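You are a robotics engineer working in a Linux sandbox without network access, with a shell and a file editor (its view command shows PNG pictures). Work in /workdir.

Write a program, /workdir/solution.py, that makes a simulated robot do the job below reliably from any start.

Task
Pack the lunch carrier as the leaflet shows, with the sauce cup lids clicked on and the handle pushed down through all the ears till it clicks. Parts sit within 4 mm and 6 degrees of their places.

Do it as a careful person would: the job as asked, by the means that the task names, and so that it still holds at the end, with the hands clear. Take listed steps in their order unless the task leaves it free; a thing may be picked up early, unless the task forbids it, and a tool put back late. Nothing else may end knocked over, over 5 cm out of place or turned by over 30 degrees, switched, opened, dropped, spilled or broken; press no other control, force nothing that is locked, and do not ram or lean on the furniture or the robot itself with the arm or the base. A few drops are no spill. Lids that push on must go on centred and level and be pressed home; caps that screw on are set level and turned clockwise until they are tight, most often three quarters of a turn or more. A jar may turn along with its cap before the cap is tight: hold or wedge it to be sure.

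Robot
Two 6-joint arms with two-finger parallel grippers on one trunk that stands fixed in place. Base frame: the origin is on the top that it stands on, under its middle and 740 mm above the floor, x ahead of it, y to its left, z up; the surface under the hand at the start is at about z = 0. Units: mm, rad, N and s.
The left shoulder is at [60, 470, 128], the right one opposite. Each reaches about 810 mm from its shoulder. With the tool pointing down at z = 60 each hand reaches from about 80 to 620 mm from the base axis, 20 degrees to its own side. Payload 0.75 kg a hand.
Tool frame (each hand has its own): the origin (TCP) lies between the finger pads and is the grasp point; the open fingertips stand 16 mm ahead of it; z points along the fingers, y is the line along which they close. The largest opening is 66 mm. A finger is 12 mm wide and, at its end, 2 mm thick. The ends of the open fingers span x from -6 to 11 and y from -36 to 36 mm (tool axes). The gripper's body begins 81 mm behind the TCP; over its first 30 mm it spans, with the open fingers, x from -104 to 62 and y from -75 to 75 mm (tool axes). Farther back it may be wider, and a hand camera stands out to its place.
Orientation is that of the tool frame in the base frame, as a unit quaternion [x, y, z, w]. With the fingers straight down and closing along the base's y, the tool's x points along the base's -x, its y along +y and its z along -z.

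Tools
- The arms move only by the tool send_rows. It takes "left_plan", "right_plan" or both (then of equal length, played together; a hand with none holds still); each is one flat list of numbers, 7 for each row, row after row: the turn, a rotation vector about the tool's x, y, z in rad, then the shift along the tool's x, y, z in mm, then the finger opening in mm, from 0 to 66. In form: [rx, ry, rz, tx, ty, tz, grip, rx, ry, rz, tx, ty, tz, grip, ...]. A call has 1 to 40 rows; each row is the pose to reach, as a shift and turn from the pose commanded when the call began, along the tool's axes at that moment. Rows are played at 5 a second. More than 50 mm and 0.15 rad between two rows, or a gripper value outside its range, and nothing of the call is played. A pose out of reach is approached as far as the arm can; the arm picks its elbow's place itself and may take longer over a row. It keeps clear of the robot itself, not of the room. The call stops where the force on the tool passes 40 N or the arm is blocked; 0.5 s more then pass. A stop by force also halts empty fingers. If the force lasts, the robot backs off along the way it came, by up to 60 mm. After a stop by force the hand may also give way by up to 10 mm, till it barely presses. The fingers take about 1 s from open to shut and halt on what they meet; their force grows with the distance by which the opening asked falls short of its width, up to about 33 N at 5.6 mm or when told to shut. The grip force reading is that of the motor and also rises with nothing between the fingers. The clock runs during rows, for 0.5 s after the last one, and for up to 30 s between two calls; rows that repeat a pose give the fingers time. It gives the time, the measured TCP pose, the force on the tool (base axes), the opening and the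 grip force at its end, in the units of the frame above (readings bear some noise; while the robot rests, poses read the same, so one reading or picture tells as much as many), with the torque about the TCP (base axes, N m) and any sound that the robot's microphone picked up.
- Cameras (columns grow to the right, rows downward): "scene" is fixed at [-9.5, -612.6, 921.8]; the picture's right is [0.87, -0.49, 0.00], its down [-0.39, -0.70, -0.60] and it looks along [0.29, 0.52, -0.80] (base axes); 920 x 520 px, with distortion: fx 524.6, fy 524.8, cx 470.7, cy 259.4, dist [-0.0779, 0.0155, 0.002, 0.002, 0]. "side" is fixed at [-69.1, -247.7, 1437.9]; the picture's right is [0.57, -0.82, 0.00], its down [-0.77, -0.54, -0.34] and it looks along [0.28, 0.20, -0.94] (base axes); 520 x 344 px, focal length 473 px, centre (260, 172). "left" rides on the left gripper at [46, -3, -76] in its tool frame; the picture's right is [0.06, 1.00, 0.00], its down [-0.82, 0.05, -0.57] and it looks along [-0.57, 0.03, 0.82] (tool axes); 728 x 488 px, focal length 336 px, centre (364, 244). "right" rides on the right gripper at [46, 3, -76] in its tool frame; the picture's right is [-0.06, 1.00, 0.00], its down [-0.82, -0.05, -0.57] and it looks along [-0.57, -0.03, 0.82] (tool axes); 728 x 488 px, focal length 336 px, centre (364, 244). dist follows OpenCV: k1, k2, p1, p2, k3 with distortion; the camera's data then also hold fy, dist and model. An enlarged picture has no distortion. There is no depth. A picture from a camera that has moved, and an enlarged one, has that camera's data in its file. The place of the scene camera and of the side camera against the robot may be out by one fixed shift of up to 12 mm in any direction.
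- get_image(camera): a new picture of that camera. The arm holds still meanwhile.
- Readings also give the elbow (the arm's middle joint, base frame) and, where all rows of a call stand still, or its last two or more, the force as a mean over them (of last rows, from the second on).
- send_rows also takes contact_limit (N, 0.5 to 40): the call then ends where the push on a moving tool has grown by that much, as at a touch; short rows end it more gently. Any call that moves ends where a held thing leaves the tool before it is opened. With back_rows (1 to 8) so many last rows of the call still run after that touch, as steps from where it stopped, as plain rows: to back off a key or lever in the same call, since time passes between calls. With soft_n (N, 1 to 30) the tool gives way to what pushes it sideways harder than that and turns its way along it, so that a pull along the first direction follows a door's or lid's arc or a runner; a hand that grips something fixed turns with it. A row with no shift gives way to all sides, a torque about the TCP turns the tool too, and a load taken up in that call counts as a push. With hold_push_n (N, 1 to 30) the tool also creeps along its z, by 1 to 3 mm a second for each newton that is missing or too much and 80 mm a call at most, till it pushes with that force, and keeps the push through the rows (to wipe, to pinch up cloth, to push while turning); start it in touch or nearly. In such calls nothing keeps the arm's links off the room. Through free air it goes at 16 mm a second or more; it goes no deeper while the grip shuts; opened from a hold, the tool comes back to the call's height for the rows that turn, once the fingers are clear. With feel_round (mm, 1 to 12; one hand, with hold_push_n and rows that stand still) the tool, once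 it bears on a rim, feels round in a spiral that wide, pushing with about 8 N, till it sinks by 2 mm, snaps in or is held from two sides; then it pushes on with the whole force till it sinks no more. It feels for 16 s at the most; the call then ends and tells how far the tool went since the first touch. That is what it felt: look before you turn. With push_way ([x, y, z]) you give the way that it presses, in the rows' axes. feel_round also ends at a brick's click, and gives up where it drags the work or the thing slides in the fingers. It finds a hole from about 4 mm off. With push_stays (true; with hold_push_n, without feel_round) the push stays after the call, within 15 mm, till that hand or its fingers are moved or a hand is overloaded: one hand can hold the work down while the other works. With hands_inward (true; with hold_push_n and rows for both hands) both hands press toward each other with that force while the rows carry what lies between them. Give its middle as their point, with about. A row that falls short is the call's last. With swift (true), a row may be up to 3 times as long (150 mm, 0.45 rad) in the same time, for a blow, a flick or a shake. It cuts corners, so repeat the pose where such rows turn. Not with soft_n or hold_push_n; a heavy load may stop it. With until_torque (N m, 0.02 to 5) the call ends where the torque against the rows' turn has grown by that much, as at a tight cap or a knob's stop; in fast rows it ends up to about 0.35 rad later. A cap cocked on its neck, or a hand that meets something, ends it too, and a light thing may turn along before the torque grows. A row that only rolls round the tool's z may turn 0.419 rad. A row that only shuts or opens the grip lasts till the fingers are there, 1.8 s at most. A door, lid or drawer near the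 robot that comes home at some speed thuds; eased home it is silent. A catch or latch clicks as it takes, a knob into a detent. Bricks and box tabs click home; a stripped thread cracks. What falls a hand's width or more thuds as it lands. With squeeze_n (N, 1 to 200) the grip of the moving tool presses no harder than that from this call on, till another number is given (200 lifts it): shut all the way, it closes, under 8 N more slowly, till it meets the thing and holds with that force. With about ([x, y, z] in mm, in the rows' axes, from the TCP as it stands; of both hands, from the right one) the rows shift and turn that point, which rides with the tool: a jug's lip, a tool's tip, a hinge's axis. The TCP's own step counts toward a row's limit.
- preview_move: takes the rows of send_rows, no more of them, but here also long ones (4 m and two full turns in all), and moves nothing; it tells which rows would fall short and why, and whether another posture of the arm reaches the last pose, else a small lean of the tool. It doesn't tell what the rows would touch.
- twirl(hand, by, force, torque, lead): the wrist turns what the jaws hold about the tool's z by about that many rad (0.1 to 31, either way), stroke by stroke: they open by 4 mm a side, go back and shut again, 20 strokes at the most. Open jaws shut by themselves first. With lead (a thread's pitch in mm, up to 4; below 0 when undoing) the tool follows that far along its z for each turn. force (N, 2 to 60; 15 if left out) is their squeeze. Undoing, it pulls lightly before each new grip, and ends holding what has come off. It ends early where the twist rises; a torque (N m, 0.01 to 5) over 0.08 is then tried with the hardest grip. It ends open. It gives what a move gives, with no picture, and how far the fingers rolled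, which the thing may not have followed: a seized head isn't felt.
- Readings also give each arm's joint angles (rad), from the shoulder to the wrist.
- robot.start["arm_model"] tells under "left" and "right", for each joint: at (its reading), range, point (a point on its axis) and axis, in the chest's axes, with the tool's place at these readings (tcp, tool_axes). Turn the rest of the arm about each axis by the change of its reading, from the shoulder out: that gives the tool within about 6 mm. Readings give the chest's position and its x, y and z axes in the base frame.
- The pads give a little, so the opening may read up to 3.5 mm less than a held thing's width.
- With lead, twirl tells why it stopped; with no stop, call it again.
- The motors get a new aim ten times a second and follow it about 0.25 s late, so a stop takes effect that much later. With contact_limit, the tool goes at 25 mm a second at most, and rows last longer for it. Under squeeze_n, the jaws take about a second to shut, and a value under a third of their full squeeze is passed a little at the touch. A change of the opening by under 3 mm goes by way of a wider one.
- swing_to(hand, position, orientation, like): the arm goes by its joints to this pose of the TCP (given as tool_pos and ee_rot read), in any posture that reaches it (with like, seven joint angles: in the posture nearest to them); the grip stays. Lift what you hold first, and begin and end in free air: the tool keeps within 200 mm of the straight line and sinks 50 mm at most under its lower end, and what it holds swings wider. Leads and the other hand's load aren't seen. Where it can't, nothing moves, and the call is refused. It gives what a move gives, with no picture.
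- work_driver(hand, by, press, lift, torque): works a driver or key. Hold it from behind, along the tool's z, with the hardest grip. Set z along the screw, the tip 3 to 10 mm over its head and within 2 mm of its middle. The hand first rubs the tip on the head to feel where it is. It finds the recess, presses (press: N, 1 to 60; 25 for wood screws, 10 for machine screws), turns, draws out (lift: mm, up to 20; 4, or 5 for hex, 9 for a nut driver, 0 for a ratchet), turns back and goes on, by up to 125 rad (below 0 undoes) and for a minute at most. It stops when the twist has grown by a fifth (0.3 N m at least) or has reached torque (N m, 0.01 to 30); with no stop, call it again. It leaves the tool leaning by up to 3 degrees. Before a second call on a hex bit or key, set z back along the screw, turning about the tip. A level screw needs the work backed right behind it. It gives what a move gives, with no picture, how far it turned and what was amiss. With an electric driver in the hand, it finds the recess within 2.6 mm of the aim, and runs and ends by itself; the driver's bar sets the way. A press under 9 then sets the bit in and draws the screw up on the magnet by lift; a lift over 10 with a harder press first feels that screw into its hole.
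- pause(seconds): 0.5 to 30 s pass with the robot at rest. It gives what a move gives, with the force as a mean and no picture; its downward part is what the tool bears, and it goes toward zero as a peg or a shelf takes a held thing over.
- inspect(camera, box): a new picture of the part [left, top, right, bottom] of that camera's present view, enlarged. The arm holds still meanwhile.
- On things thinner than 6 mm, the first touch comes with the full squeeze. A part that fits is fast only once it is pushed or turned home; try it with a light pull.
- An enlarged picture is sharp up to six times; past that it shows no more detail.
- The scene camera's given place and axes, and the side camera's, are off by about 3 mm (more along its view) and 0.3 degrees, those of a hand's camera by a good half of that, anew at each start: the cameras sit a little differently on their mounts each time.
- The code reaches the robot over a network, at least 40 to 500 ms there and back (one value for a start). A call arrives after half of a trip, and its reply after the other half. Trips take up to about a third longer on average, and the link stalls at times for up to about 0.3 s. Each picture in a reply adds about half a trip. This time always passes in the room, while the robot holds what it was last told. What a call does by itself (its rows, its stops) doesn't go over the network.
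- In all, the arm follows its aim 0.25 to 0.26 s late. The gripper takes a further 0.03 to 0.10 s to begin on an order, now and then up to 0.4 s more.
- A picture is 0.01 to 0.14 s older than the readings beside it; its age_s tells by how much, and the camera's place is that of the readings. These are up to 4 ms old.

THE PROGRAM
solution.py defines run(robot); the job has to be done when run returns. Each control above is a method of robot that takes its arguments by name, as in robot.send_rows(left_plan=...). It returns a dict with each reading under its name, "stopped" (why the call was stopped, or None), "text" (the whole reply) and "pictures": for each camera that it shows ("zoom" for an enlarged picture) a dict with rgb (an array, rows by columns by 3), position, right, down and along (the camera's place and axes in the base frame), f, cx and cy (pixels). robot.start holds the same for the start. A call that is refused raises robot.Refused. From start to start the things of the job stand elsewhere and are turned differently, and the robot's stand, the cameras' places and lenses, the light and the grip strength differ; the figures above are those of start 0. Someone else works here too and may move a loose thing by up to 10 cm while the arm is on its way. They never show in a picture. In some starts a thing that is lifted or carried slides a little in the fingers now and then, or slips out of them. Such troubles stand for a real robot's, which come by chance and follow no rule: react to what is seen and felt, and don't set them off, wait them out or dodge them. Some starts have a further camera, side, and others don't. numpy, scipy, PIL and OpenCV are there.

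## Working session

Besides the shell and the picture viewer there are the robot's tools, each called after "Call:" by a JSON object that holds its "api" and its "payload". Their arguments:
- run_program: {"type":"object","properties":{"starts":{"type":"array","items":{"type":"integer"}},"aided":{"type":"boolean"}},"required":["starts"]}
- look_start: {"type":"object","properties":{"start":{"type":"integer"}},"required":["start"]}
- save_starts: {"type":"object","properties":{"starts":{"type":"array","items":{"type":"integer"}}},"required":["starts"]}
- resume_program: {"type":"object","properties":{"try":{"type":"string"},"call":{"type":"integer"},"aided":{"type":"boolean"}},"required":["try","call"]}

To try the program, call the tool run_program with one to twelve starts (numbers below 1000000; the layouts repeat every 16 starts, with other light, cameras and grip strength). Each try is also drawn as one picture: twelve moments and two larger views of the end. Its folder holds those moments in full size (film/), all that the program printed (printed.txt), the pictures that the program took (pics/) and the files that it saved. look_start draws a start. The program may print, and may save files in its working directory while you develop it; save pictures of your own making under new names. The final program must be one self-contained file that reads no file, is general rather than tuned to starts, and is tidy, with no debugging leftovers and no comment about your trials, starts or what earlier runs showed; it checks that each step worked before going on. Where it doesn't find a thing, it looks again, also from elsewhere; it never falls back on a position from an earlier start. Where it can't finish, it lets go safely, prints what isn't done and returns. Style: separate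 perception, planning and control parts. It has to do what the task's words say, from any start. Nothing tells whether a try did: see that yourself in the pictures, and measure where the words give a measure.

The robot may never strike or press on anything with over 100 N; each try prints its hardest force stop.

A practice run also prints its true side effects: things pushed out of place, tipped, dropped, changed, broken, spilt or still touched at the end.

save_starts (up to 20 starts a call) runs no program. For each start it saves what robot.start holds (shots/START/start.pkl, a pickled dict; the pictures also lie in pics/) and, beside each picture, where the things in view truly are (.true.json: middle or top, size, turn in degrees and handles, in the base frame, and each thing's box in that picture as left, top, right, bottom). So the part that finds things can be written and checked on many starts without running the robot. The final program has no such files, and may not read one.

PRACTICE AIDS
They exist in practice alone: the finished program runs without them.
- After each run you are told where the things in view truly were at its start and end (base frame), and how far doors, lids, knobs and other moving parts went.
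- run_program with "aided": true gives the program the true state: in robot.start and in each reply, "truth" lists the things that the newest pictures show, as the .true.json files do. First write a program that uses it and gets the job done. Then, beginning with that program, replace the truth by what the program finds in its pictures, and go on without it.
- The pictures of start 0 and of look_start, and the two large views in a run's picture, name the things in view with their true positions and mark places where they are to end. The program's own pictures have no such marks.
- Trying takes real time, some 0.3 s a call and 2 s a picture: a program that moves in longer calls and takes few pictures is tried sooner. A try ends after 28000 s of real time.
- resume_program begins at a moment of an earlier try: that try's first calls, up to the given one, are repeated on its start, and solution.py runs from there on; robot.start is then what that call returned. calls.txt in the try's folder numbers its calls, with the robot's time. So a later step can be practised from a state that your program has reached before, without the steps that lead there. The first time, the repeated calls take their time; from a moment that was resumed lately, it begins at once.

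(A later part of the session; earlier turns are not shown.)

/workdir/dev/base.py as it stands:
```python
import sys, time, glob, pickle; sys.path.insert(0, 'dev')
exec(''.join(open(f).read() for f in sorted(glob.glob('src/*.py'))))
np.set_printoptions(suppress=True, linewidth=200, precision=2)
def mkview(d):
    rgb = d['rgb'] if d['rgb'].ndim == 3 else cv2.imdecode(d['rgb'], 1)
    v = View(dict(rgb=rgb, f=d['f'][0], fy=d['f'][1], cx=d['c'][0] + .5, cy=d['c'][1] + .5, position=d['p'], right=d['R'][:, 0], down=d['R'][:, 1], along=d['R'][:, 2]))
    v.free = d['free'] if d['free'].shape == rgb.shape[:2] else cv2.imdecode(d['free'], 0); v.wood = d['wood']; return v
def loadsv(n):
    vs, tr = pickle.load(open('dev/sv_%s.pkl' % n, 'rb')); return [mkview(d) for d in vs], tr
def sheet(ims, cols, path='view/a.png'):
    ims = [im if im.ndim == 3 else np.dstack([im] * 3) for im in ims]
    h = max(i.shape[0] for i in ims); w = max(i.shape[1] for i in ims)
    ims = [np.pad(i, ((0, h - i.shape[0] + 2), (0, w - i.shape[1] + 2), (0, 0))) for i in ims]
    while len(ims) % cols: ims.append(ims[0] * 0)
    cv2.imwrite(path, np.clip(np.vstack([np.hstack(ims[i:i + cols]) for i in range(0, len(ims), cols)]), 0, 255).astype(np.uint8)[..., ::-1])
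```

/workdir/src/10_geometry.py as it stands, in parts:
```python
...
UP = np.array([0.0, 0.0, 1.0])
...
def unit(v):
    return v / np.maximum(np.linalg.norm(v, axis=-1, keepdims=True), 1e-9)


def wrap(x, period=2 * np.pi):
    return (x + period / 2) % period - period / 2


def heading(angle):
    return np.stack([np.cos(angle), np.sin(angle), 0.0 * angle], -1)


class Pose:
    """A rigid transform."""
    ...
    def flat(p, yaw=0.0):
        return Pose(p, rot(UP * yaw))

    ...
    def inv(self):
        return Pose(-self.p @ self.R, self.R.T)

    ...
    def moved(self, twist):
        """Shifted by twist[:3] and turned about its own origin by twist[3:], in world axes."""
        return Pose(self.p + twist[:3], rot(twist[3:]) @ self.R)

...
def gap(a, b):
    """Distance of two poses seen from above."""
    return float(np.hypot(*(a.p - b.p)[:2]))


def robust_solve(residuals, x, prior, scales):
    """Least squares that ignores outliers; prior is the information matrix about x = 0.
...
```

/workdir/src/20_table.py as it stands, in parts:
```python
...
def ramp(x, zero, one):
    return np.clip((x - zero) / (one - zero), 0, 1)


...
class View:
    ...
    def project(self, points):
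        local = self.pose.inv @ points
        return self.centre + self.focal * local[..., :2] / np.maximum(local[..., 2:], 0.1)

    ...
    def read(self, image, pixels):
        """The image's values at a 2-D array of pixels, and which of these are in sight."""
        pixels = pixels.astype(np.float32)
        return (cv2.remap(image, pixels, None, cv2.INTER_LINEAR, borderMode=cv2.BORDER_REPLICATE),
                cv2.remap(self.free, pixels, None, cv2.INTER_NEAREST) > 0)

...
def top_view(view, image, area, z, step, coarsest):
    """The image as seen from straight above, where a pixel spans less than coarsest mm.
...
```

View /workdir/view/a.png

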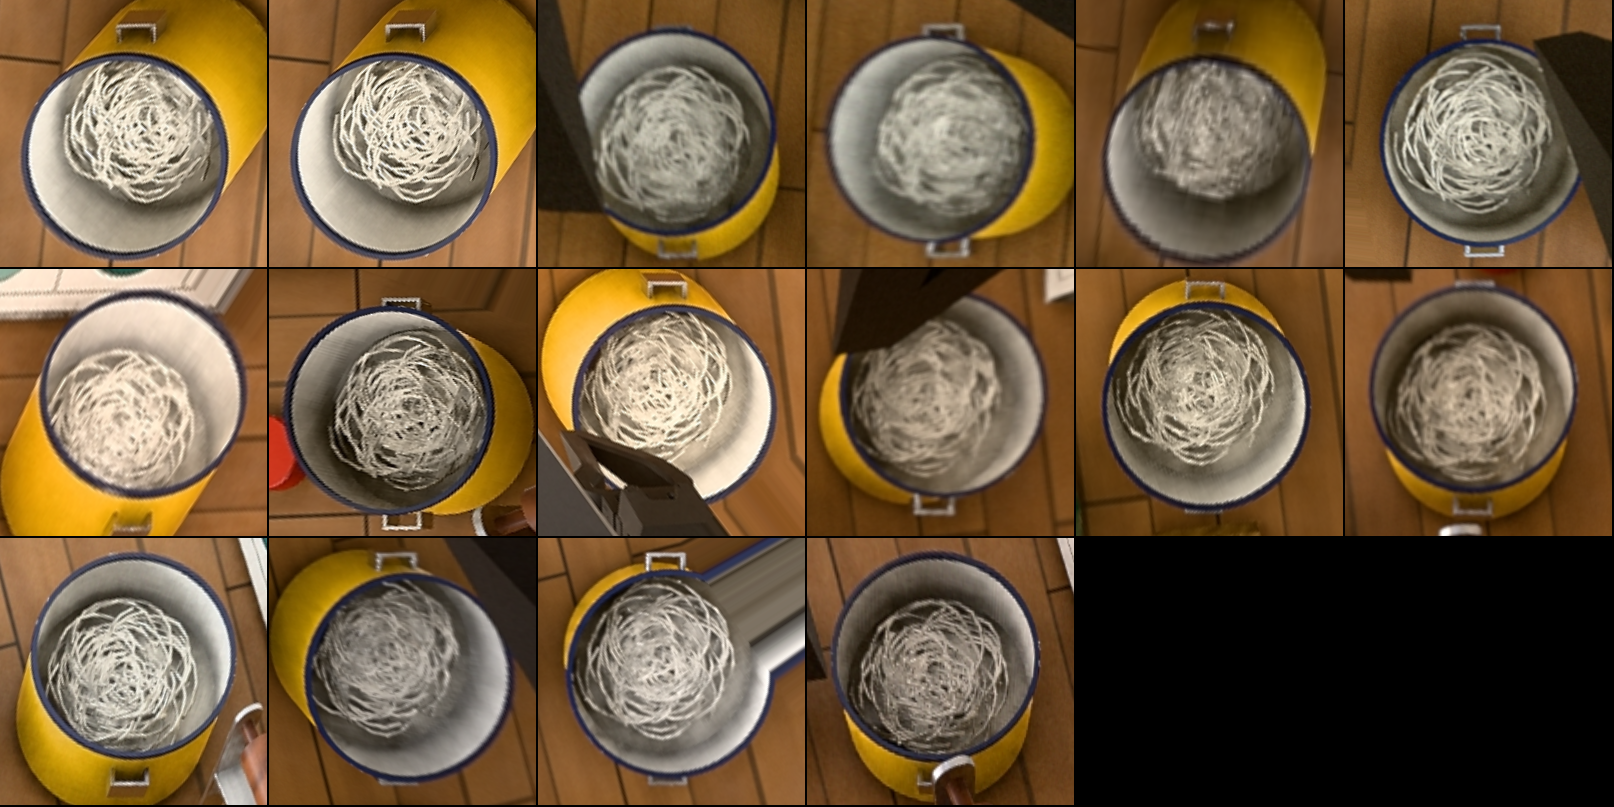

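```bash
cd /workdir && cat > src/05_sizes.py <<'EOF'
# The table and the gripper.
PLANK = 45.0
TABLE_AREA = (-60, 800, -750, 650)
WORK_AREA = (0, 600, -600, 600)
TIP = 16.0
OPEN = 66.0
FINGER_SECTIONS = [(16, (-1.5, 8.5), (0, 2)), (0, (-7, 12), (1.4, 10)), (-16, (-13, 15.5), (2.8, 17.5)),
                   (-36, (-20, 21), (4.5, 26.5)), (-48, (-25, 30), (6, 29.5)), (-62, (-25, 30), (7, 31))]

EOF
cat > src/30_parts.py <<'EOF'
# ======================================================================================
# Perception: the parts
# ======================================================================================

def tone(view, name):
    """One of the picture's features as an image with values of about 0 to 1."""
    if name not in view.tones:
        rgb = cv2.GaussianBlur(view.rgb.astype(np.float32), (0, 0), 0.7)
        r, g, b = np.moveaxis(np.log(rgb + 8), -1, 0)
        wr, wg, wb = view.wood
        view.tones[name] = {
            "light": lambda: np.exp(g - wg),
            "steel": lambda: np.exp(b - wg),
            "navy": lambda: ramp(b - r, -0.45, 0.0) * ramp(g - wg, 0.1, -0.3),
            "pale": lambda: ramp(abs(r - b), 0.7, 0.4) * ramp(g - wg, -0.5, -0.1),
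            "red": lambda: ramp(r - g, 0.7, 1.15),
            "teal": lambda: ramp(g - r, 0.1, 0.8) * ramp(g - wg, -0.8, -0.3),
            "yellow": lambda: ramp(g - b - wg + wb, 0.5, 0.9) * ramp(r - g - wr + wg, 0.02, -0.05),
            "olive": lambda: ramp(g - b - wg + wb, 0.1, 0.35) * ramp(r - g - wr + wg, 0.08, 0.0),
            "crust": lambda: ramp(g - wg, 0.1, 0.35) * ramp(g - b - wg + wb, -0.25, 0.0) * ramp(r - g, 0.1, 0.2),
        }[name]().astype(np.float32)
    return view.tones[name]


class Edge:
    """A stretch of a part's outline: a thin line of a tone, or the border of an area of it.

    The tone lies to the left of the tangents; a border is shifted to the right by swell."""

    def __init__(self, points, tangents, name, line=0.0, swell=0.0, least=0.15):
        self.points, self.tangents = points, np.broadcast_to(tangents, points.shape)
        self.name, self.line, self.swell, self.least = name, line, swell, least

    @staticmethod
    def circle(radius, z, name, count=90, **more):
        angles = np.linspace(0, 2 * np.pi, count, endpoint=False)
        return Edge(radius * heading(angles) + z * UP, heading(angles + np.pi / 2), name, **more)

    @staticmethod
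    def strokes(ends, name, count=6, **more):
        ends = np.array(ends, float)
        points = np.linspace(ends[:, 0], ends[:, 1], count, axis=1).reshape(-1, 3)
        return Edge(points, np.repeat(unit(ends[:, 1] - ends[:, 0]), count, 0), name, **more)

    def only(self, keep):
        return Edge(self.points[keep], self.tangents[keep], self.name, self.line, self.swell, self.least)

    def match(self, pose, view, reach):
        """Looks for the edge within reach mm of its expected place.

        Gives rows of (part point, normal and offset of the plane it was seen in), scaled by their
        precision, and how many points were in sight."""
        world = pose @ self.points
        ahead = (view.pose.inv @ world)[:, 2] > 20
        if not ahead.any():
            return np.zeros((0, 7)), 0
        world, tangents = world[ahead], self.tangents[ahead] @ pose.R.T
        rays = world - view.pose.p
        distance = np.linalg.norm(rays, axis=1, keepdims=True)
        across = unit(np.cross(rays, tangents))
        pixel = float(np.median(distance)) / view.focal[0]
        step = max(pixel / 2, 0.1)
        side = int(round(max(self.line + pixel, 1.3 * pixel, 0.5) / step))
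        offsets = step * np.arange(-int(reach / step) - side - 1, int(reach / step) + side + 2)
        probes = world[:, None] + across[:, None] * (offsets + self.swell)[:, None]
        values, seen = view.read(tone(view, self.name), view.project(probes))
        values = cv2.blur(values, (side // 2 * 2 + 1, 1))
        before, middle, after = values[:, :-2 * side], values[:, side:-side], values[:, 2 * side:]
        response = middle - (before + after) / 2 - abs(before - after) / 3 if self.line else before - after
        offsets = offsets[side:-side]
        best = 1 + (response * (1 - 0.4 * (offsets / offsets[-1]) ** 2))[:, 1:-1].argmax(1)
        low, top, high = (response[np.arange(len(best)), best + i] for i in (-1, 0, 1))
        found = offsets[best] + step * np.clip(0.5 * (high - low) / np.maximum(2 * top - low - high, 1e-6), -1, 1)
        normals = unit(np.cross(rays + across * found[:, None], tangents))
        planes = np.c_[normals, normals @ view.pose.p] / np.hypot(0.15 + distance / 2500, 0.3 * pixel)
        seen = seen.all(1)
        good = seen & (top > self.least) & (abs(found) < reach)
        return np.c_[self.points[ahead], planes][good], int(seen.sum())


def fit_outline(shape, pose, views, spread, reaches=(5.0, 2.5, 1.5)):
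    """Fits a shape's outline to the pictures; spread is the doubt about its pose, as a twist.

    Gives the pose, the share of the outline in sight that agrees with it, and the pose's covariance."""
    prior, x = np.diag(np.array(spread, float) ** -2.0), np.zeros(6)
    for reach in reaches:
        now = pose.moved(x)
        matches = [edge.match(now, view, reach) for view in views for edge in shape.outline(now.inv @ view.pose.p)]
        matches = [(rows, count) for rows, count in matches if count]
        if sum(len(rows) for rows, _ in matches) < 12:
            return pose, 0.0, np.linalg.inv(prior)
        rows = np.vstack([rows for rows, _ in matches])

        def misses(x):
            return (pose.moved(x) @ rows[:, :3] * rows[:, 3:6]).sum(1) - rows[:, 6]

        x, info = robust_solve(misses, x, 4 * prior, [2 * reach, reach, reach / 1.5, reach / 1.5])
    share = (abs(misses(x)) < 2.5).sum() / sum(count for _, count in matches)
    return pose.moved(x), share, np.linalg.inv(info / 4 + prior)


class Map:
    """One picture seen from above at the height of a part's telling feature."""

    def __init__(self, view, area, z, step):
        self.view, self.step = view, step
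        wider = np.add(area, (-70, 70, -70, 70))
        self.grid, _, seen = top_view(view, view.free, wider, z, step, 1.5 + step) or (None, None, None)
        if self.grid is not None:
            self.pixels = view.project(self.grid)
            self.seen = seen.astype(np.float32)

    def tone(self, name):
        return self.view.read(tone(self.view, name), self.pixels)[0]

    def offsets(self, reach):
        steps = self.step * np.arange(-int(reach / self.step) - 1, int(reach / self.step) + 2)
        return np.meshgrid(steps, steps, indexing="ij")

    def mean(self, image, mask, least=0.55):
        """The image's mean under a sliding mask, lessened where little of the mask is in sight."""
        kernel = (mask / mask.sum()).astype(np.float32)
        total, seen = (cv2.filter2D(a, -1, kernel, borderType=cv2.BORDER_CONSTANT) for a in (image * self.seen, self.seen))
        return total / np.maximum(seen, least)

    def ring(self, image, inner, outer, least=0.55):
        radius = np.hypot(*self.offsets(outer))
        return self.mean(image, (radius >= inner) & (radius <= outer), least)

    def bar(self, image, length, width, border):
        """How well a bar of this size stands out at its best turn, and that turn."""
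        x, y = self.offsets(np.hypot(length, width) / 2 + 3 * border)
        turns, scores = np.radians(np.arange(0, 180, 12)), []
        for turn in turns:
            out = np.maximum(abs(x * np.cos(turn) + y * np.sin(turn)) - length / 2,
                             abs(y * np.cos(turn) - x * np.sin(turn)) - width / 2)
            scores.append(self.mean(image, out < 0, 0.8) - self.mean(image, abs(out - 1.5 * border) < border / 2, 0.3))
        return np.max(scores, 0), turns[np.argmax(scores, 0)]


def thin_lines(image, size, zero, one):
    """Marks bright lines thinner than size pixels, and their next neighbours."""
    lines = cv2.morphologyEx(image, cv2.MORPH_TOPHAT, cv2.getStructuringElement(cv2.MORPH_ELLIPSE, (size, size)))
    return cv2.dilate(ramp(lines, zero, one), np.ones((2, 2), np.uint8))


class Tin:
    """A tin; its x axis runs through the ears. The origin of every shape is the middle of its foot."""

    radius, height, level, step, least = 70.0, 52.0, 51.0, 2.0, 0.5
    RIM, BEAD, FLOOR, PITCH, DIVIDER, EAR = 59.25, 1.75, 6.0, 47.5, 36.5, 42.0

    def __init__(self, colour, divided=True):
        self.colour, self.divided = colour, divided

    def score(self, chart):
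        navy = cv2.dilate(chart.tone("navy"), np.ones((2, 2), np.uint8))
        rim = chart.ring(navy, 58, 60.5, 0.45) - chart.ring(navy, 50, 54, 0.2)
        return rim * ramp(chart.ring(chart.tone("pale"), 50, 55, 0.2), 0.2, 0.5), None

    def _clear_of_wall(self, points, eye):
        on_rim = points + (eye - points) * (self.level - points[:, 2:]) / (eye[2] - points[:, 2:])
        return np.hypot(*on_rim[:, :2].T)

    def marks(self, eye):
        """The edges that tell how the tin is turned."""
        bars = [[(68.6, -8, self.EAR), (68.6, 8, self.EAR)]] + [[(62.5, y, self.EAR), (66.5, y, self.EAR)] for y in (-10.2, 10.2)]
        ears = Edge.strokes(np.vstack([bars, np.multiply(bars, (-1, -1, 1))]), "steel", line=1.0, least=0.08)
        edges = [ears.only(self._clear_of_wall(ears.points, eye) > 62.5)]
        if self.divided:
            wall = Edge.strokes([[(-53, 0, self.DIVIDER), (53, 0, self.DIVIDER)]], "light", 40, line=1.0, least=0.03)
            edges.append(wall.only(self._clear_of_wall(wall.points, eye) < 55))
        return edges

    def outline(self, eye):
        return [Edge.circle(self.RIM, 50.9, "light", swell=-self.BEAD)] + self.marks(eye)

    def turn(self, pose, views):
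        """The pose turned about the tin's axis to where its marks show best."""
        def strength(turned, view):
            total = 0.0
            for edge in self.marks(turned.inv @ view.pose.p):
                if len(edge.points):
                    sides = edge.points[:, None] + np.cross(edge.tangents, UP)[:, None] * np.array([[-3], [0], [3]])
                    values, seen = view.read(tone(view, edge.name), view.project(turned @ sides))
                    lines = values[:, 1] - 0.75 * values[:, ::2].max(1) - 0.25 * values[:, ::2].min(1)
                    total += (np.clip(lines, -0.05, 0.2) * seen.all(1)).sum()
            return total

        tried = [pose @ Pose.flat((0, 0, 0), turn) for turn in np.radians(np.arange(-90, 90, 1.5))]
        return max(tried, key=lambda turned: sum(strength(turned, view) for view in views))

    def likeness(self, pose, views):
        """How much of the wall in sight has this tin's colour."""
        total, count = 0.0, 1
        for view in views:
            wall, eye = Edge.circle(59, 26, self.colour).points, pose.inv @ view.pose.p
            wall = wall[((eye - wall)[:, :2] * wall[:, :2]).sum(1) > 59 * 0.25 * eye[2]]
            if len(wall):
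                values, seen = view.read(tone(view, self.colour), view.project(pose @ wall)[None])
                total, count = total + values[seen].sum(), count + seen.sum()
        return total / count


class Cup:
    radius, height, level, step, least = 22.0, 31.0, 31.0, 1.0, 0.5

    def score(self, chart):
        lines = thin_lines(chart.tone("steel"), 7, 0.08, 0.25)
        return chart.ring(lines, 20.7, 21.9, 0.7) - 1.5 * chart.ring(lines, 0, 16, 0.2), None

    def outline(self, eye):
        return [Edge.circle(21.3, self.height, "steel", 60, line=0.7, least=0.08)]


class CupLid:
    radius, height, level, step, least = 25.0, 11.5, 7.0, 2.0, 0.6

    def score(self, chart):
        red = chart.tone("red")
        return chart.ring(red, 0, 23, 0.7) - chart.ring(red, 29, 36, 0.2), None

    def outline(self, eye):
        top, foot = (Edge.circle(self.radius, z, "red", 60) for z in (self.height - 0.5, 0.5))
        facing = top.points[:, :2] @ eye[:2] > self.radius ** 2
        return [top.only(~facing), foot.only(facing)]


class TinLid:
    radius, height, level, step, least = 61.0, 34.0, 10.0, 2.0, 0.65

    def score(self, chart):
        teal = chart.tone("teal")
        return chart.ring(teal, 25, 57) - chart.ring(teal, 63, 70, 0.2), None

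    def outline(self, eye):
        return [Edge.circle(59.0, 7.9, "teal")]


class Roll:
    """A spring roll; its x axis runs along it."""

    radius, height, level, step, least = 38.0, 25.0, 14.0, 2.0, 0.5
    LENGTH, GIRTH = 76.0, 13.5

    def score(self, chart):
        return chart.bar(chart.tone("crust"), 68, 22, 8)

    def outline(self, eye):
        half, z = self.LENGTH / 2, self.height / 2
        sides = Edge.strokes([[(-28, 0, z), (28, 0, z)], [(28, 0, z), (-28, 0, z)]], "crust", 16, swell=self.GIRTH)
        ends = Edge.strokes([[(half - 9, -5, z), (half - 9, 5, z)], [(9 - half, 5, z), (9 - half, -5, z)]], "crust", swell=9)
        return [sides, ends]


class Holder:
    """The block that the handle stands in; its x axis runs along it."""

    radius, height, level, step, least = 95.0, 50.0, 30.0, 4.0, 0.4

    def score(self, chart):
        return chart.bar(chart.tone("olive"), 170, 60, 14)


def candidates(shape, views, area=WORK_AREA, foot=0.0):
    """Poses at which the pictures show the shape, each with a weight, the likeliest first."""
    votes = []
    for view in views:
        chart = Map(view, area, foot + shape.level, shape.step)
        if chart.grid is None:
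            continue
        score, turns = shape.score(chart)
        x, y = chart.grid[..., 0], chart.grid[..., 1]
        score = score * ((x > area[0]) & (x < area[1]) & (y > area[2]) & (y < area[3]))
        while score.max() > shape.least:
            at = np.unravel_index(score.argmax(), score.shape)
            votes.append((score[at], Pose.flat((x[at], y[at], foot), 0.0 if turns is None else turns[at])))
            score = score * (np.hypot(x - x[at], y - y[at]) > shape.radius)
    groups = []
    for score, pose in sorted(votes, key=lambda vote: -vote[0]):
        group = next((group for group in groups if gap(group[1], pose) < 0.6 * shape.radius), None)
        if group is None:
            groups.append([score - 0.8 * shape.least, pose])
        else:
            group[0] += score - 0.8 * shape.least
    return sorted(groups, key=lambda group: -group[0])


EOF
cat > dev/t5.py <<'EOF'
exec(open('dev/base.py').read())
SH = {'tin': Tin('teal'), 'sauce cup': Cup(), 'sauce cup lid': CupLid(), 'tin lid': TinLid(), 'spring roll': Roll(), 'handle holder': Holder()}
for n in sys.argv[1:]:
    views, tr = loadsv(n); print('start', n)
    for name, sh in SH.items():
        t = time.time(); c = candidates(sh, views); t = time.time() - t
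        tt = [x for x in tr if x[0].endswith(name)]
        for w, pose in c[:len(tt) + 2]:
            b = min(tt, key=lambda x: np.hypot(*(x[1] - pose.p)[:2]))
            s = '  %-14s %.1fs w %.2f d %s' % (b[0], t, w, (pose.p - b[1])[:2].round(0))
            if np.hypot(*(pose.p - b[1])[:2]) > 25: print(s, 'FALSE', pose.p); continue
            if name == 'tin':
                sh = Tin('teal', b[0] != 'yellow tin')
                s += ' like %s' % np.array([Tin(c).likeness(pose, views) for c in ('teal', 'pale', 'yellow')])
                pose = fit_outline(sh, pose, views, [5, 5, .1, 1e-3, 1e-3, 1e-3])[0]; pose = sh.turn(pose, views)
            if name != 'handle holder':
                pose, share, cov = fit_outline(sh, pose, views[4:], [5, 5, 3, 1e-3, 1e-3, .1])
                s += ' fit %s z %.1f share %.2f' % ((pose.p - b[1])[:2], pose.p[2], share)
            if name in ('tin', 'spring roll', 'handle holder'): s += ' dyaw %.1f' % np.degrees(wrap(pose.yaw - b[2], np.pi))
            print(s)
EOF
python3 dev/t5.py 1 2 6 13
```

```text
start 1
  teal tin       1.2s w 3.44 d [1. 3.] like [0.59 0.19 0.  ] fit [0.68 2.29] z 0.3 share 0.91 dyaw 0.8
  yellow tin     1.2s w 2.96 d [-2.  5.] like [0.   0.03 0.64] fit [-2.5   3.83] z 0.5 share 0.88 dyaw 1.2
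  cream tin      1.2s w 2.22 d [-2.  3.] like [0.  0.6 0. ] fit [-2.42  0.57] z -0.2 share 0.89 dyaw 0.8
  sauce cup      1.9s w 2.93 d [-7.  4.] fit [-6.01  4.48] z 0.6 share 0.99
  sauce cup      1.9s w 2.67 d [-4.  6.] fit [-4.42  5.05] z 0.4 share 0.94
  sauce cup      1.9s w 0.19 d [-257. -193.] FALSE [186. 200.   0.]
  sauce cup      1.9s w 0.12 d [-312. -425.] FALSE [ 201. -113.    0.]
  sauce cup lid  0.6s w 2.01 d [-5.  1.] fit [-5.23  2.04] z -1.0 share 0.85
  sauce cup lid  0.6s w 1.77 d [-7.  3.] fit [-6.06  4.63] z -2.2 share 0.78
  tin lid        0.7s w 2.64 d [4. 4.] fit [4.33 4.23] z -1.1 share 0.27
  spring roll    6.6s w 2.74 d [1. 4.] fit [-0.14  3.29] z 4.1 share 0.39 dyaw -0.5
  spring roll    6.6s w 1.36 d [2. 2.] fit [3.94 0.81] z 1.8 share 0.60 dyaw -0.1
  spring roll    6.6s w 1.14 d [221. 310.] FALSE [330. 228.   0.]
  spring roll    6.6s w 0.74 d [407. -18.] FALSE [ 516. -100.    0.]
  handle holder  2.0s w 1.21 d [-29. -23.] FALSE [454. -96.   0.]
  handle holder  2.0s w 0.38 d [-103.  241.] FALSE [380. 168.   0.]
  handle holder  2.0s w 0.13 d [-177.  281.] FALSE [306. 208.   0.]
start 2
  yellow tin     1.0s w 4.40 d [-6.  1.] like [0.   0.02 0.82] fit [-6.26  0.87] z 0.1 share 0.84 dyaw -0.1
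  teal tin       1.0s w 4.22 d [-6.  3.] like [0.63 0.22 0.  ] fit [-6.33  0.64] z -0.1 share 0.98 dyaw -0.3
  cream tin      1.0s w 2.69 d [-4.  0.] like [0.   0.33 0.  ] fit [-6.24 -0.49] z -0.7 share 0.83 dyaw 0.3
  sauce cup      2.0s w 4.77 d [-7.  2.] fit [-6.95  0.69] z 0.4 share 1.00
  sauce cup      2.0s w 3.88 d [-8.  1.] fit [-6.91  0.34] z 0.5 share 0.99
  sauce cup      2.0s w 0.14 d [-246.   51.] FALSE [ 91. 186.   0.]
  sauce cup      2.0s w 0.13 d [-106. -427.] FALSE [ 231. -292.    0.]
  sauce cup lid  0.6s w 4.25 d [-6.  0.] fit [-6.76  0.7 ] z -0.9 share 0.92
  sauce cup lid  0.6s w 3.73 d [-6.  1.] fit [-6.96  1.57] z -0.7 share 1.00
  tin lid        0.7s w 1.93 d [-6.  2.] fit [-5.18  0.48] z -0.6 share 0.57
  spring roll    6.3s w 3.19 d [-3. -1.] fit [-6.9  0.7] z 2.1 share 0.55 dyaw -0.2
  spring roll    6.3s w 2.27 d [303. 253.] FALSE [446.  96.   0.]
  spring roll    6.3s w 2.13 d [-5.  3.] fit [-6.5   0.47] z 0.4 share 0.58 dyaw -0.2
  spring roll    6.3s w 0.76 d [297. 205.] FALSE [440.  48.   0.]
  handle holder  1.9s w 0.59 d [-36. -35.] FALSE [ 398. -176.    0.]
  handle holder  1.9s w 0.54 d [ -2. 245.] FALSE [432. 104.   0.]
  handle holder  1.9s w 0.45 d [-34.  35.] FALSE [ 400. -106.    0.]
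start 6
  teal tin       1.0s w 2.78 d [-3.  3.] like [0.64 0.29 0.  ] fit [-2.82  2.7 ] z 0.2 share 0.97 dyaw -0.4
  yellow tin     1.0s w 2.72 d [-1.  5.] like [0.   0.08 0.66] fit [-2.5   3.21] z 0.3 share 0.81 dyaw -0.5
  cream tin      1.0s w 1.27 d [-2.  3.] like [0.   0.21 0.  ] fit [-2.27  2.75] z -0.2 share 0.90 dyaw -0.3
  sauce cup      1.9s w 3.19 d [-3.  3.] fit [-2.73  3.23] z 0.3 share 1.00
  sauce cup      1.9s w 3.17 d [-3.  2.] fit [-2.97  2.62] z 0.3 share 0.99
  sauce cup      1.9s w 0.13 d [-100. -432.] FALSE [ 224. -210.    0.]
  sauce cup      1.9s w 0.13 d [ -39. -268.] FALSE [285. -46.   0.]
  sauce cup lid  0.6s w 4.49 d [-3.  3.] fit [-2.12  3.27] z -0.5 share 0.99
  sauce cup lid  0.6s w 2.07 d [-2.  2.] fit [-2.12  3.32] z -1.6 share 0.78
  tin lid        0.6s w 1.74 d [-2.  4.] fit [-2.88  2.89] z -0.5 share 0.91
  spring roll    6.5s w 2.49 d [-6.  0.] fit [-4.06  2.32] z 4.3 share 0.46 dyaw -2.0
  spring roll    6.5s w 2.23 d [234. 102.] FALSE [380.  36.   0.]
  spring roll    6.5s w 1.85 d [-4.  3.] fit [-3.59  2.69] z 0.5 share 0.49 dyaw 1.0
  spring roll    6.5s w 0.87 d [452. 244.] FALSE [598. 178.   0.]
  handle holder  2.0s w 0.15 d [-52.  -0.] FALSE [ 354. -196.    0.]
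  handle holder  2.0s w 0.12 d [ -6. 136.] FALSE [400. -60.   0.]
start 13
  yellow tin     1.0s w 3.74 d [-2.  3.] like [0.   0.05 0.79] fit [-2.24  2.04] z 0.2 share 0.75 dyaw 1.0
  cream tin      1.0s w 3.34 d [-2.  1.] like [0.   0.73 0.  ] fit [-2.5   0.79] z 0.2 share 0.95 dyaw 0.1
  teal tin       1.0s w 3.17 d [-0.  1.] like [0.77 0.21 0.  ] fit [-1.18  0.72] z 0.0 share 0.94 dyaw 0.4
  sauce cup      1.9s w 2.99 d [-4.  3.] fit [-3.11  1.32] z 0.2 share 1.00
  sauce cup      1.9s w 2.86 d [-5.  2.] fit [-4.29  1.57] z 0.3 share 0.99
  sauce cup      1.9s w 0.25 d [-115. -257.] FALSE [214. -19.   0.]
  sauce cup      1.9s w 0.21 d [-108. -438.] FALSE [ 221. -200.    0.]
  sauce cup lid  0.6s w 2.63 d [-4.  2.] fit [-3.36  1.94] z -1.0 share 0.96
  sauce cup lid  0.6s w 0.91 d [-1. -2.] fit [-2.73 -0.28] z -0.1 share 0.75
  tin lid        0.6s w 2.03 d [2. 2.] fit [0.72 1.82] z -1.0 share 0.89
  spring roll    6.5s w 1.87 d [ 2. -2.] fit [-1.84  1.88] z 2.3 share 0.69 dyaw 0.6
  spring roll    6.5s w 1.21 d [ 60. 188.] FALSE [ 442. -170.    0.]
  spring roll    6.5s w 1.21 d [-1.  3.] fit [-3.94 -1.35] z -1.3 share 0.25 dyaw 0.5
  spring roll    6.5s w 1.14 d [351. 161.] FALSE [410.  60.   0.]
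  handle holder  1.9s w 0.37 d [-40. -15.] FALSE [ 402. -164.    0.]
  handle holder  1.9s w 0.09 d [ 42. 161.] FALSE [484.  12.   0.]
```

```bash
cd /workdir && cat >> dev/base.py <<'EOF'
def draw(v, shape, pose, size=260, base=None, reach=2.5, margin=1.35):
    c = pose @ (0, 0, shape.height / 2); px = v.project(c); r = margin * max(shape.radius, shape.height / 2) * v.focal[0] / max((v.pose.inv @ c)[2], 20)
    if (v.pose.inv @ c)[2] < 20 or (px < -r / 3).any() or (px > v.size + r / 3).any(): return None
    r = min(r, 400)
    k = size / 2 / r; M = np.array([[k, 0, size / 2 - k * px[0]], [0, k, size / 2 - k * px[1]]])
    src = v.rgb if base is None else np.dstack([np.clip(tone(v, base) * 200, 0, 255).astype(np.uint8)] * 3)
    im = cv2.warpAffine(src, M, (size, size), flags=cv2.INTER_CUBIC)
    if hasattr(shape, 'outline'):
        for e in shape.outline(pose.inv @ v.pose.p):
            if not len(e.points): continue
            w = pose @ e.points; w = w + e.swell * unit(np.cross(w - v.pose.p, e.tangents @ pose.R.T))
            for q in v.project(w): cv2.circle(im, tuple(int(a) for a in np.clip((M[:, :2] @ q + M[:, 2]) * 16, -1e6, 1e6)), 10, (0, 255, 0), -1, cv2.LINE_AA, 4)
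    return im
EOF
cat > dev/t6.py <<'EOF'
exec(open('dev/base.py').read())
ims = []
for n in (1, 2, 6, 13):
    views, tr = loadsv(n)
    for name, sh, tn, cnt in (('spring roll', Roll(), 'crust', 2), ('handle holder', Holder(), 'olive', 3), ('tin lid', TinLid(), 'teal', 1)):
        for _, c, yaw in [t for t in tr if t[0] == name]:
            pose = Pose.flat((c[0], c[1], 0), yaw)
            if name != 'handle holder': pose = fit_outline(sh, pose, views[4:], [5, 5, 1, 1e-3, 1e-3, .1], (10, 5, 2.5))[0]
            k = 0
            for v in views[::-1]:
                if not v.read(v.free, v.project(c[None, None]))[1].all(): continue
                a = draw(v, sh, pose, 230)
                if a is not None and k < cnt: ims += [a, draw(v, sh, pose, 230, tn)]; k += 1
sheet(ims, 8)
EOF
python3 dev/t6.py
```

```text
(no output)
```

View /workdir/view/a.png

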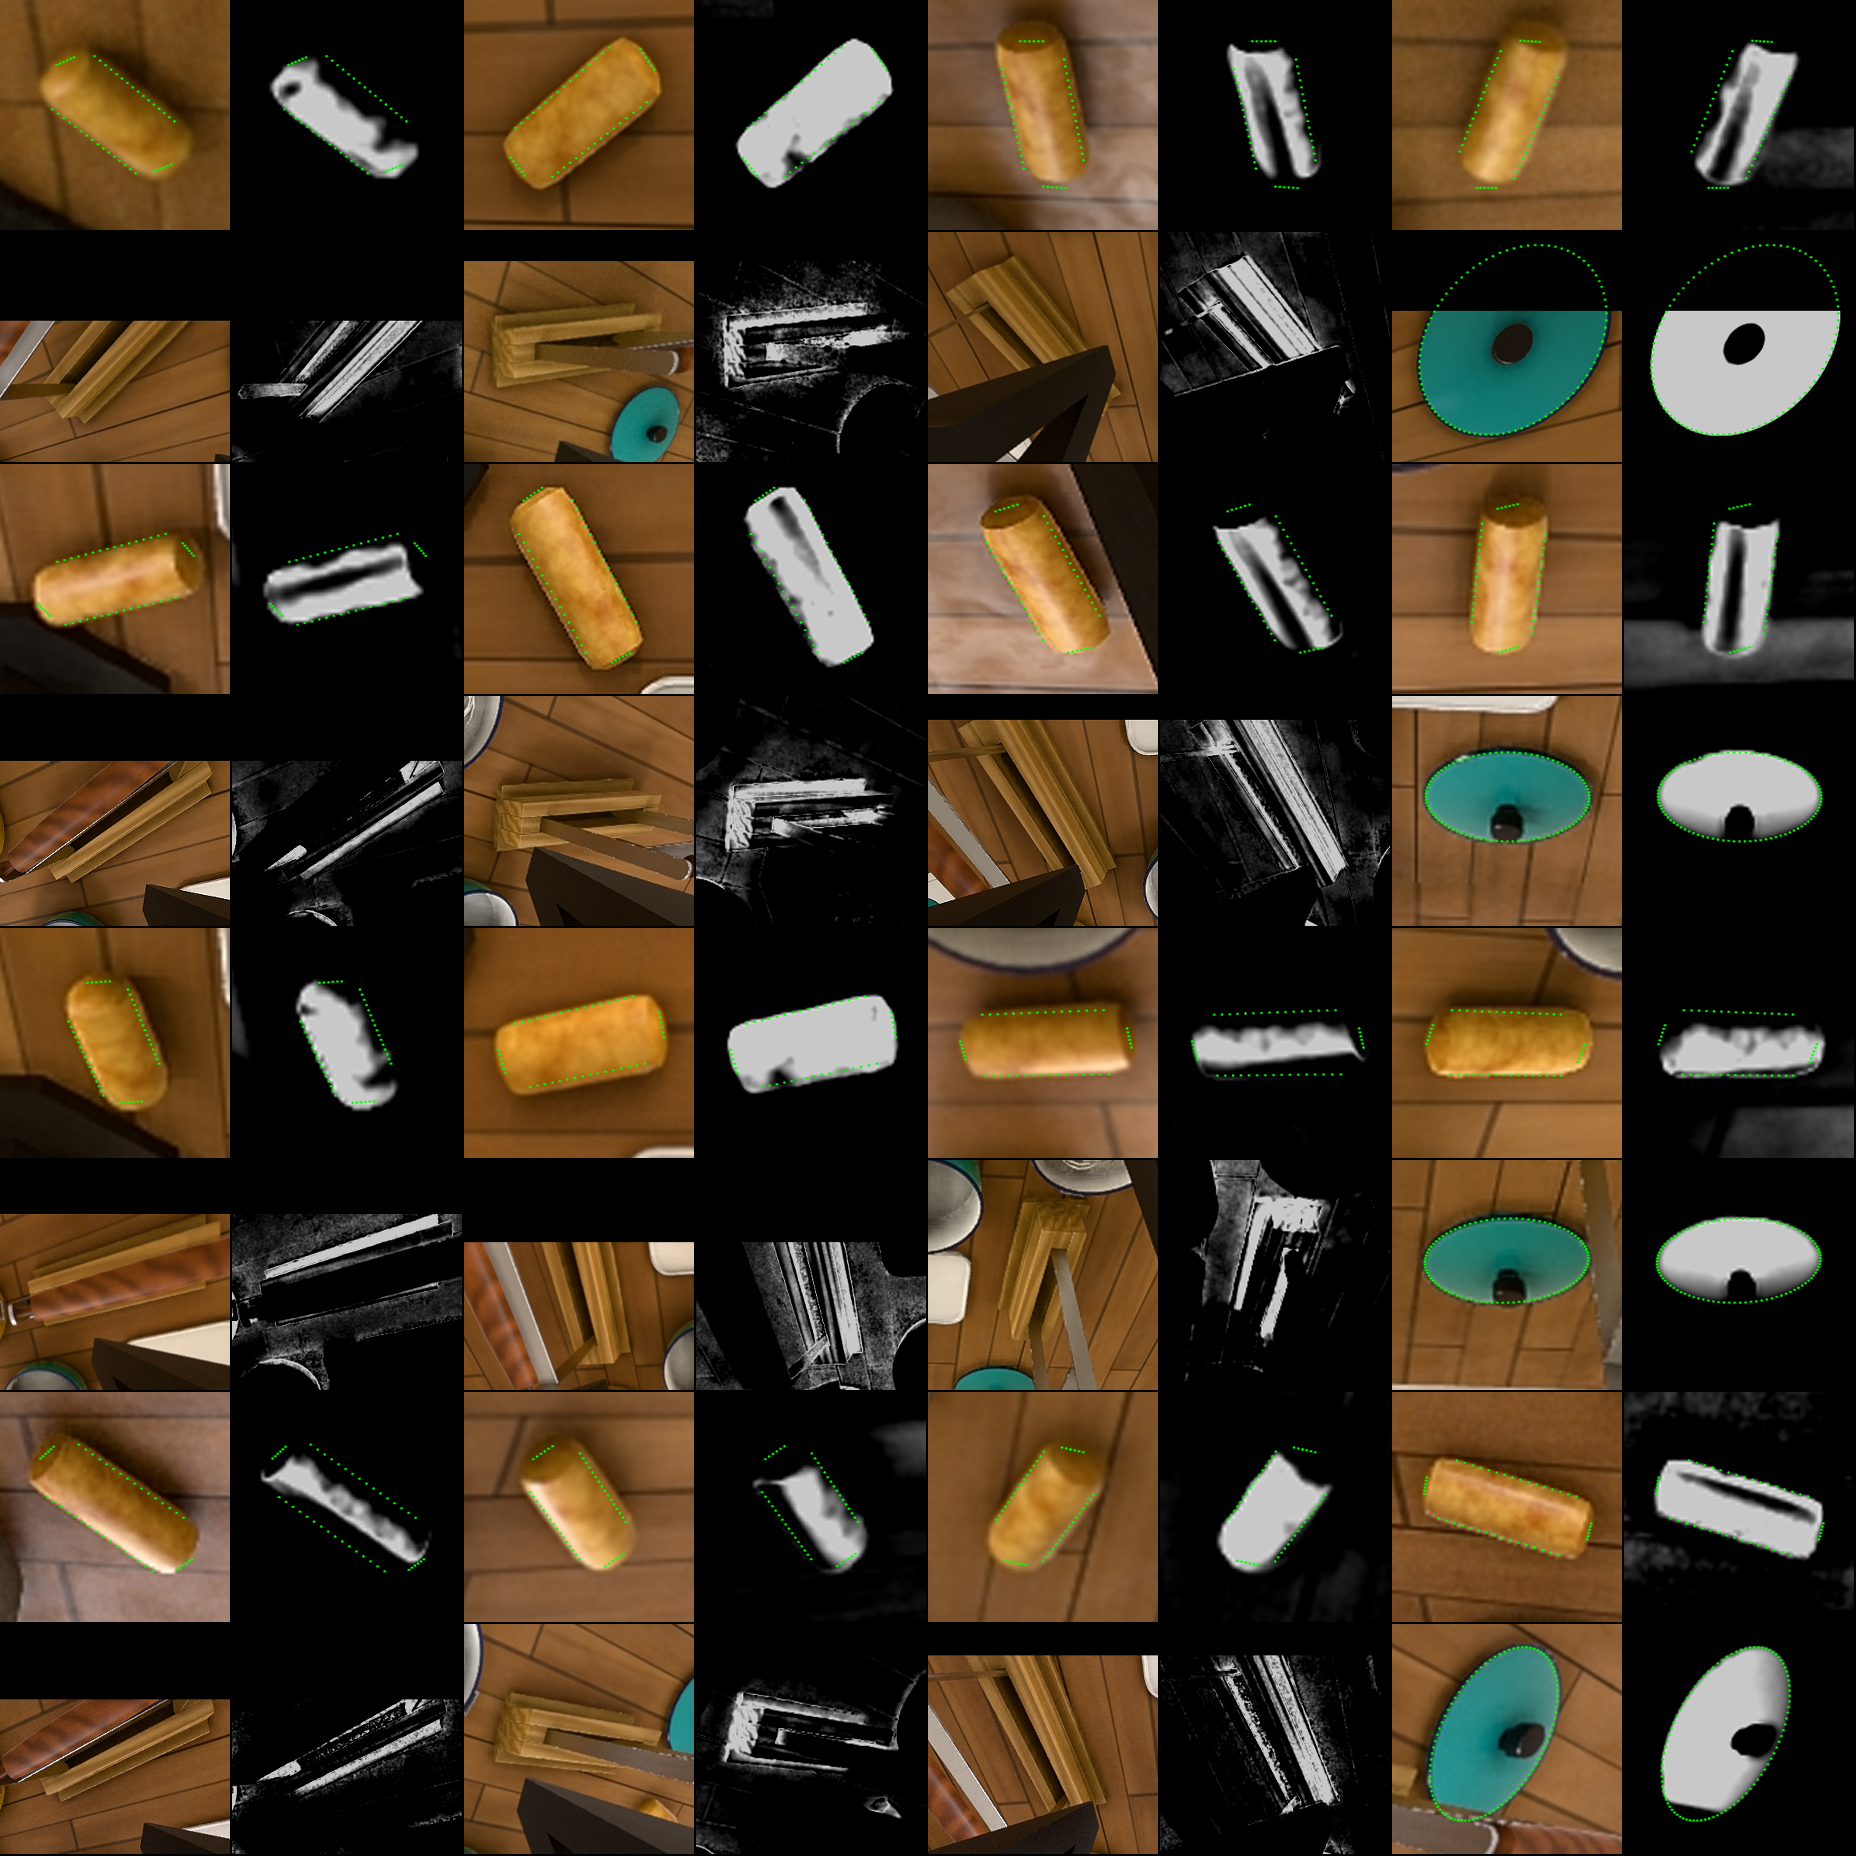

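```bash
cd /workdir && cat > dev/t7.py <<'EOF'
exec(open('dev/base.py').read())
class H: radius = 70; height = 194
ims = []
for n in (1, 2, 6, 13):
    views, tr = loadsv(n)
    _, c, yaw = [t for t in tr if t[0] == 'carrier handle'][0]
    pose = Pose.flat((c[0], c[1], 10), yaw)
    for v in views:
        if not v.read(v.free, v.project((c + (0, 0, 70))[None, None]))[1].all(): continue
        a = draw(v, H, pose, 380, margin=1.1)
        if a is not None: ims.append(a)
sheet(ims, 5)
EOF
python3 dev/t7.py; ls runs/003_start0/pics | wc -l; ls runs/005_start0/pics | wc -l; ls view
```

```text
210
34
a.png
b.png
m0.png
m1.png
m2.png
m3.png
map.png
```

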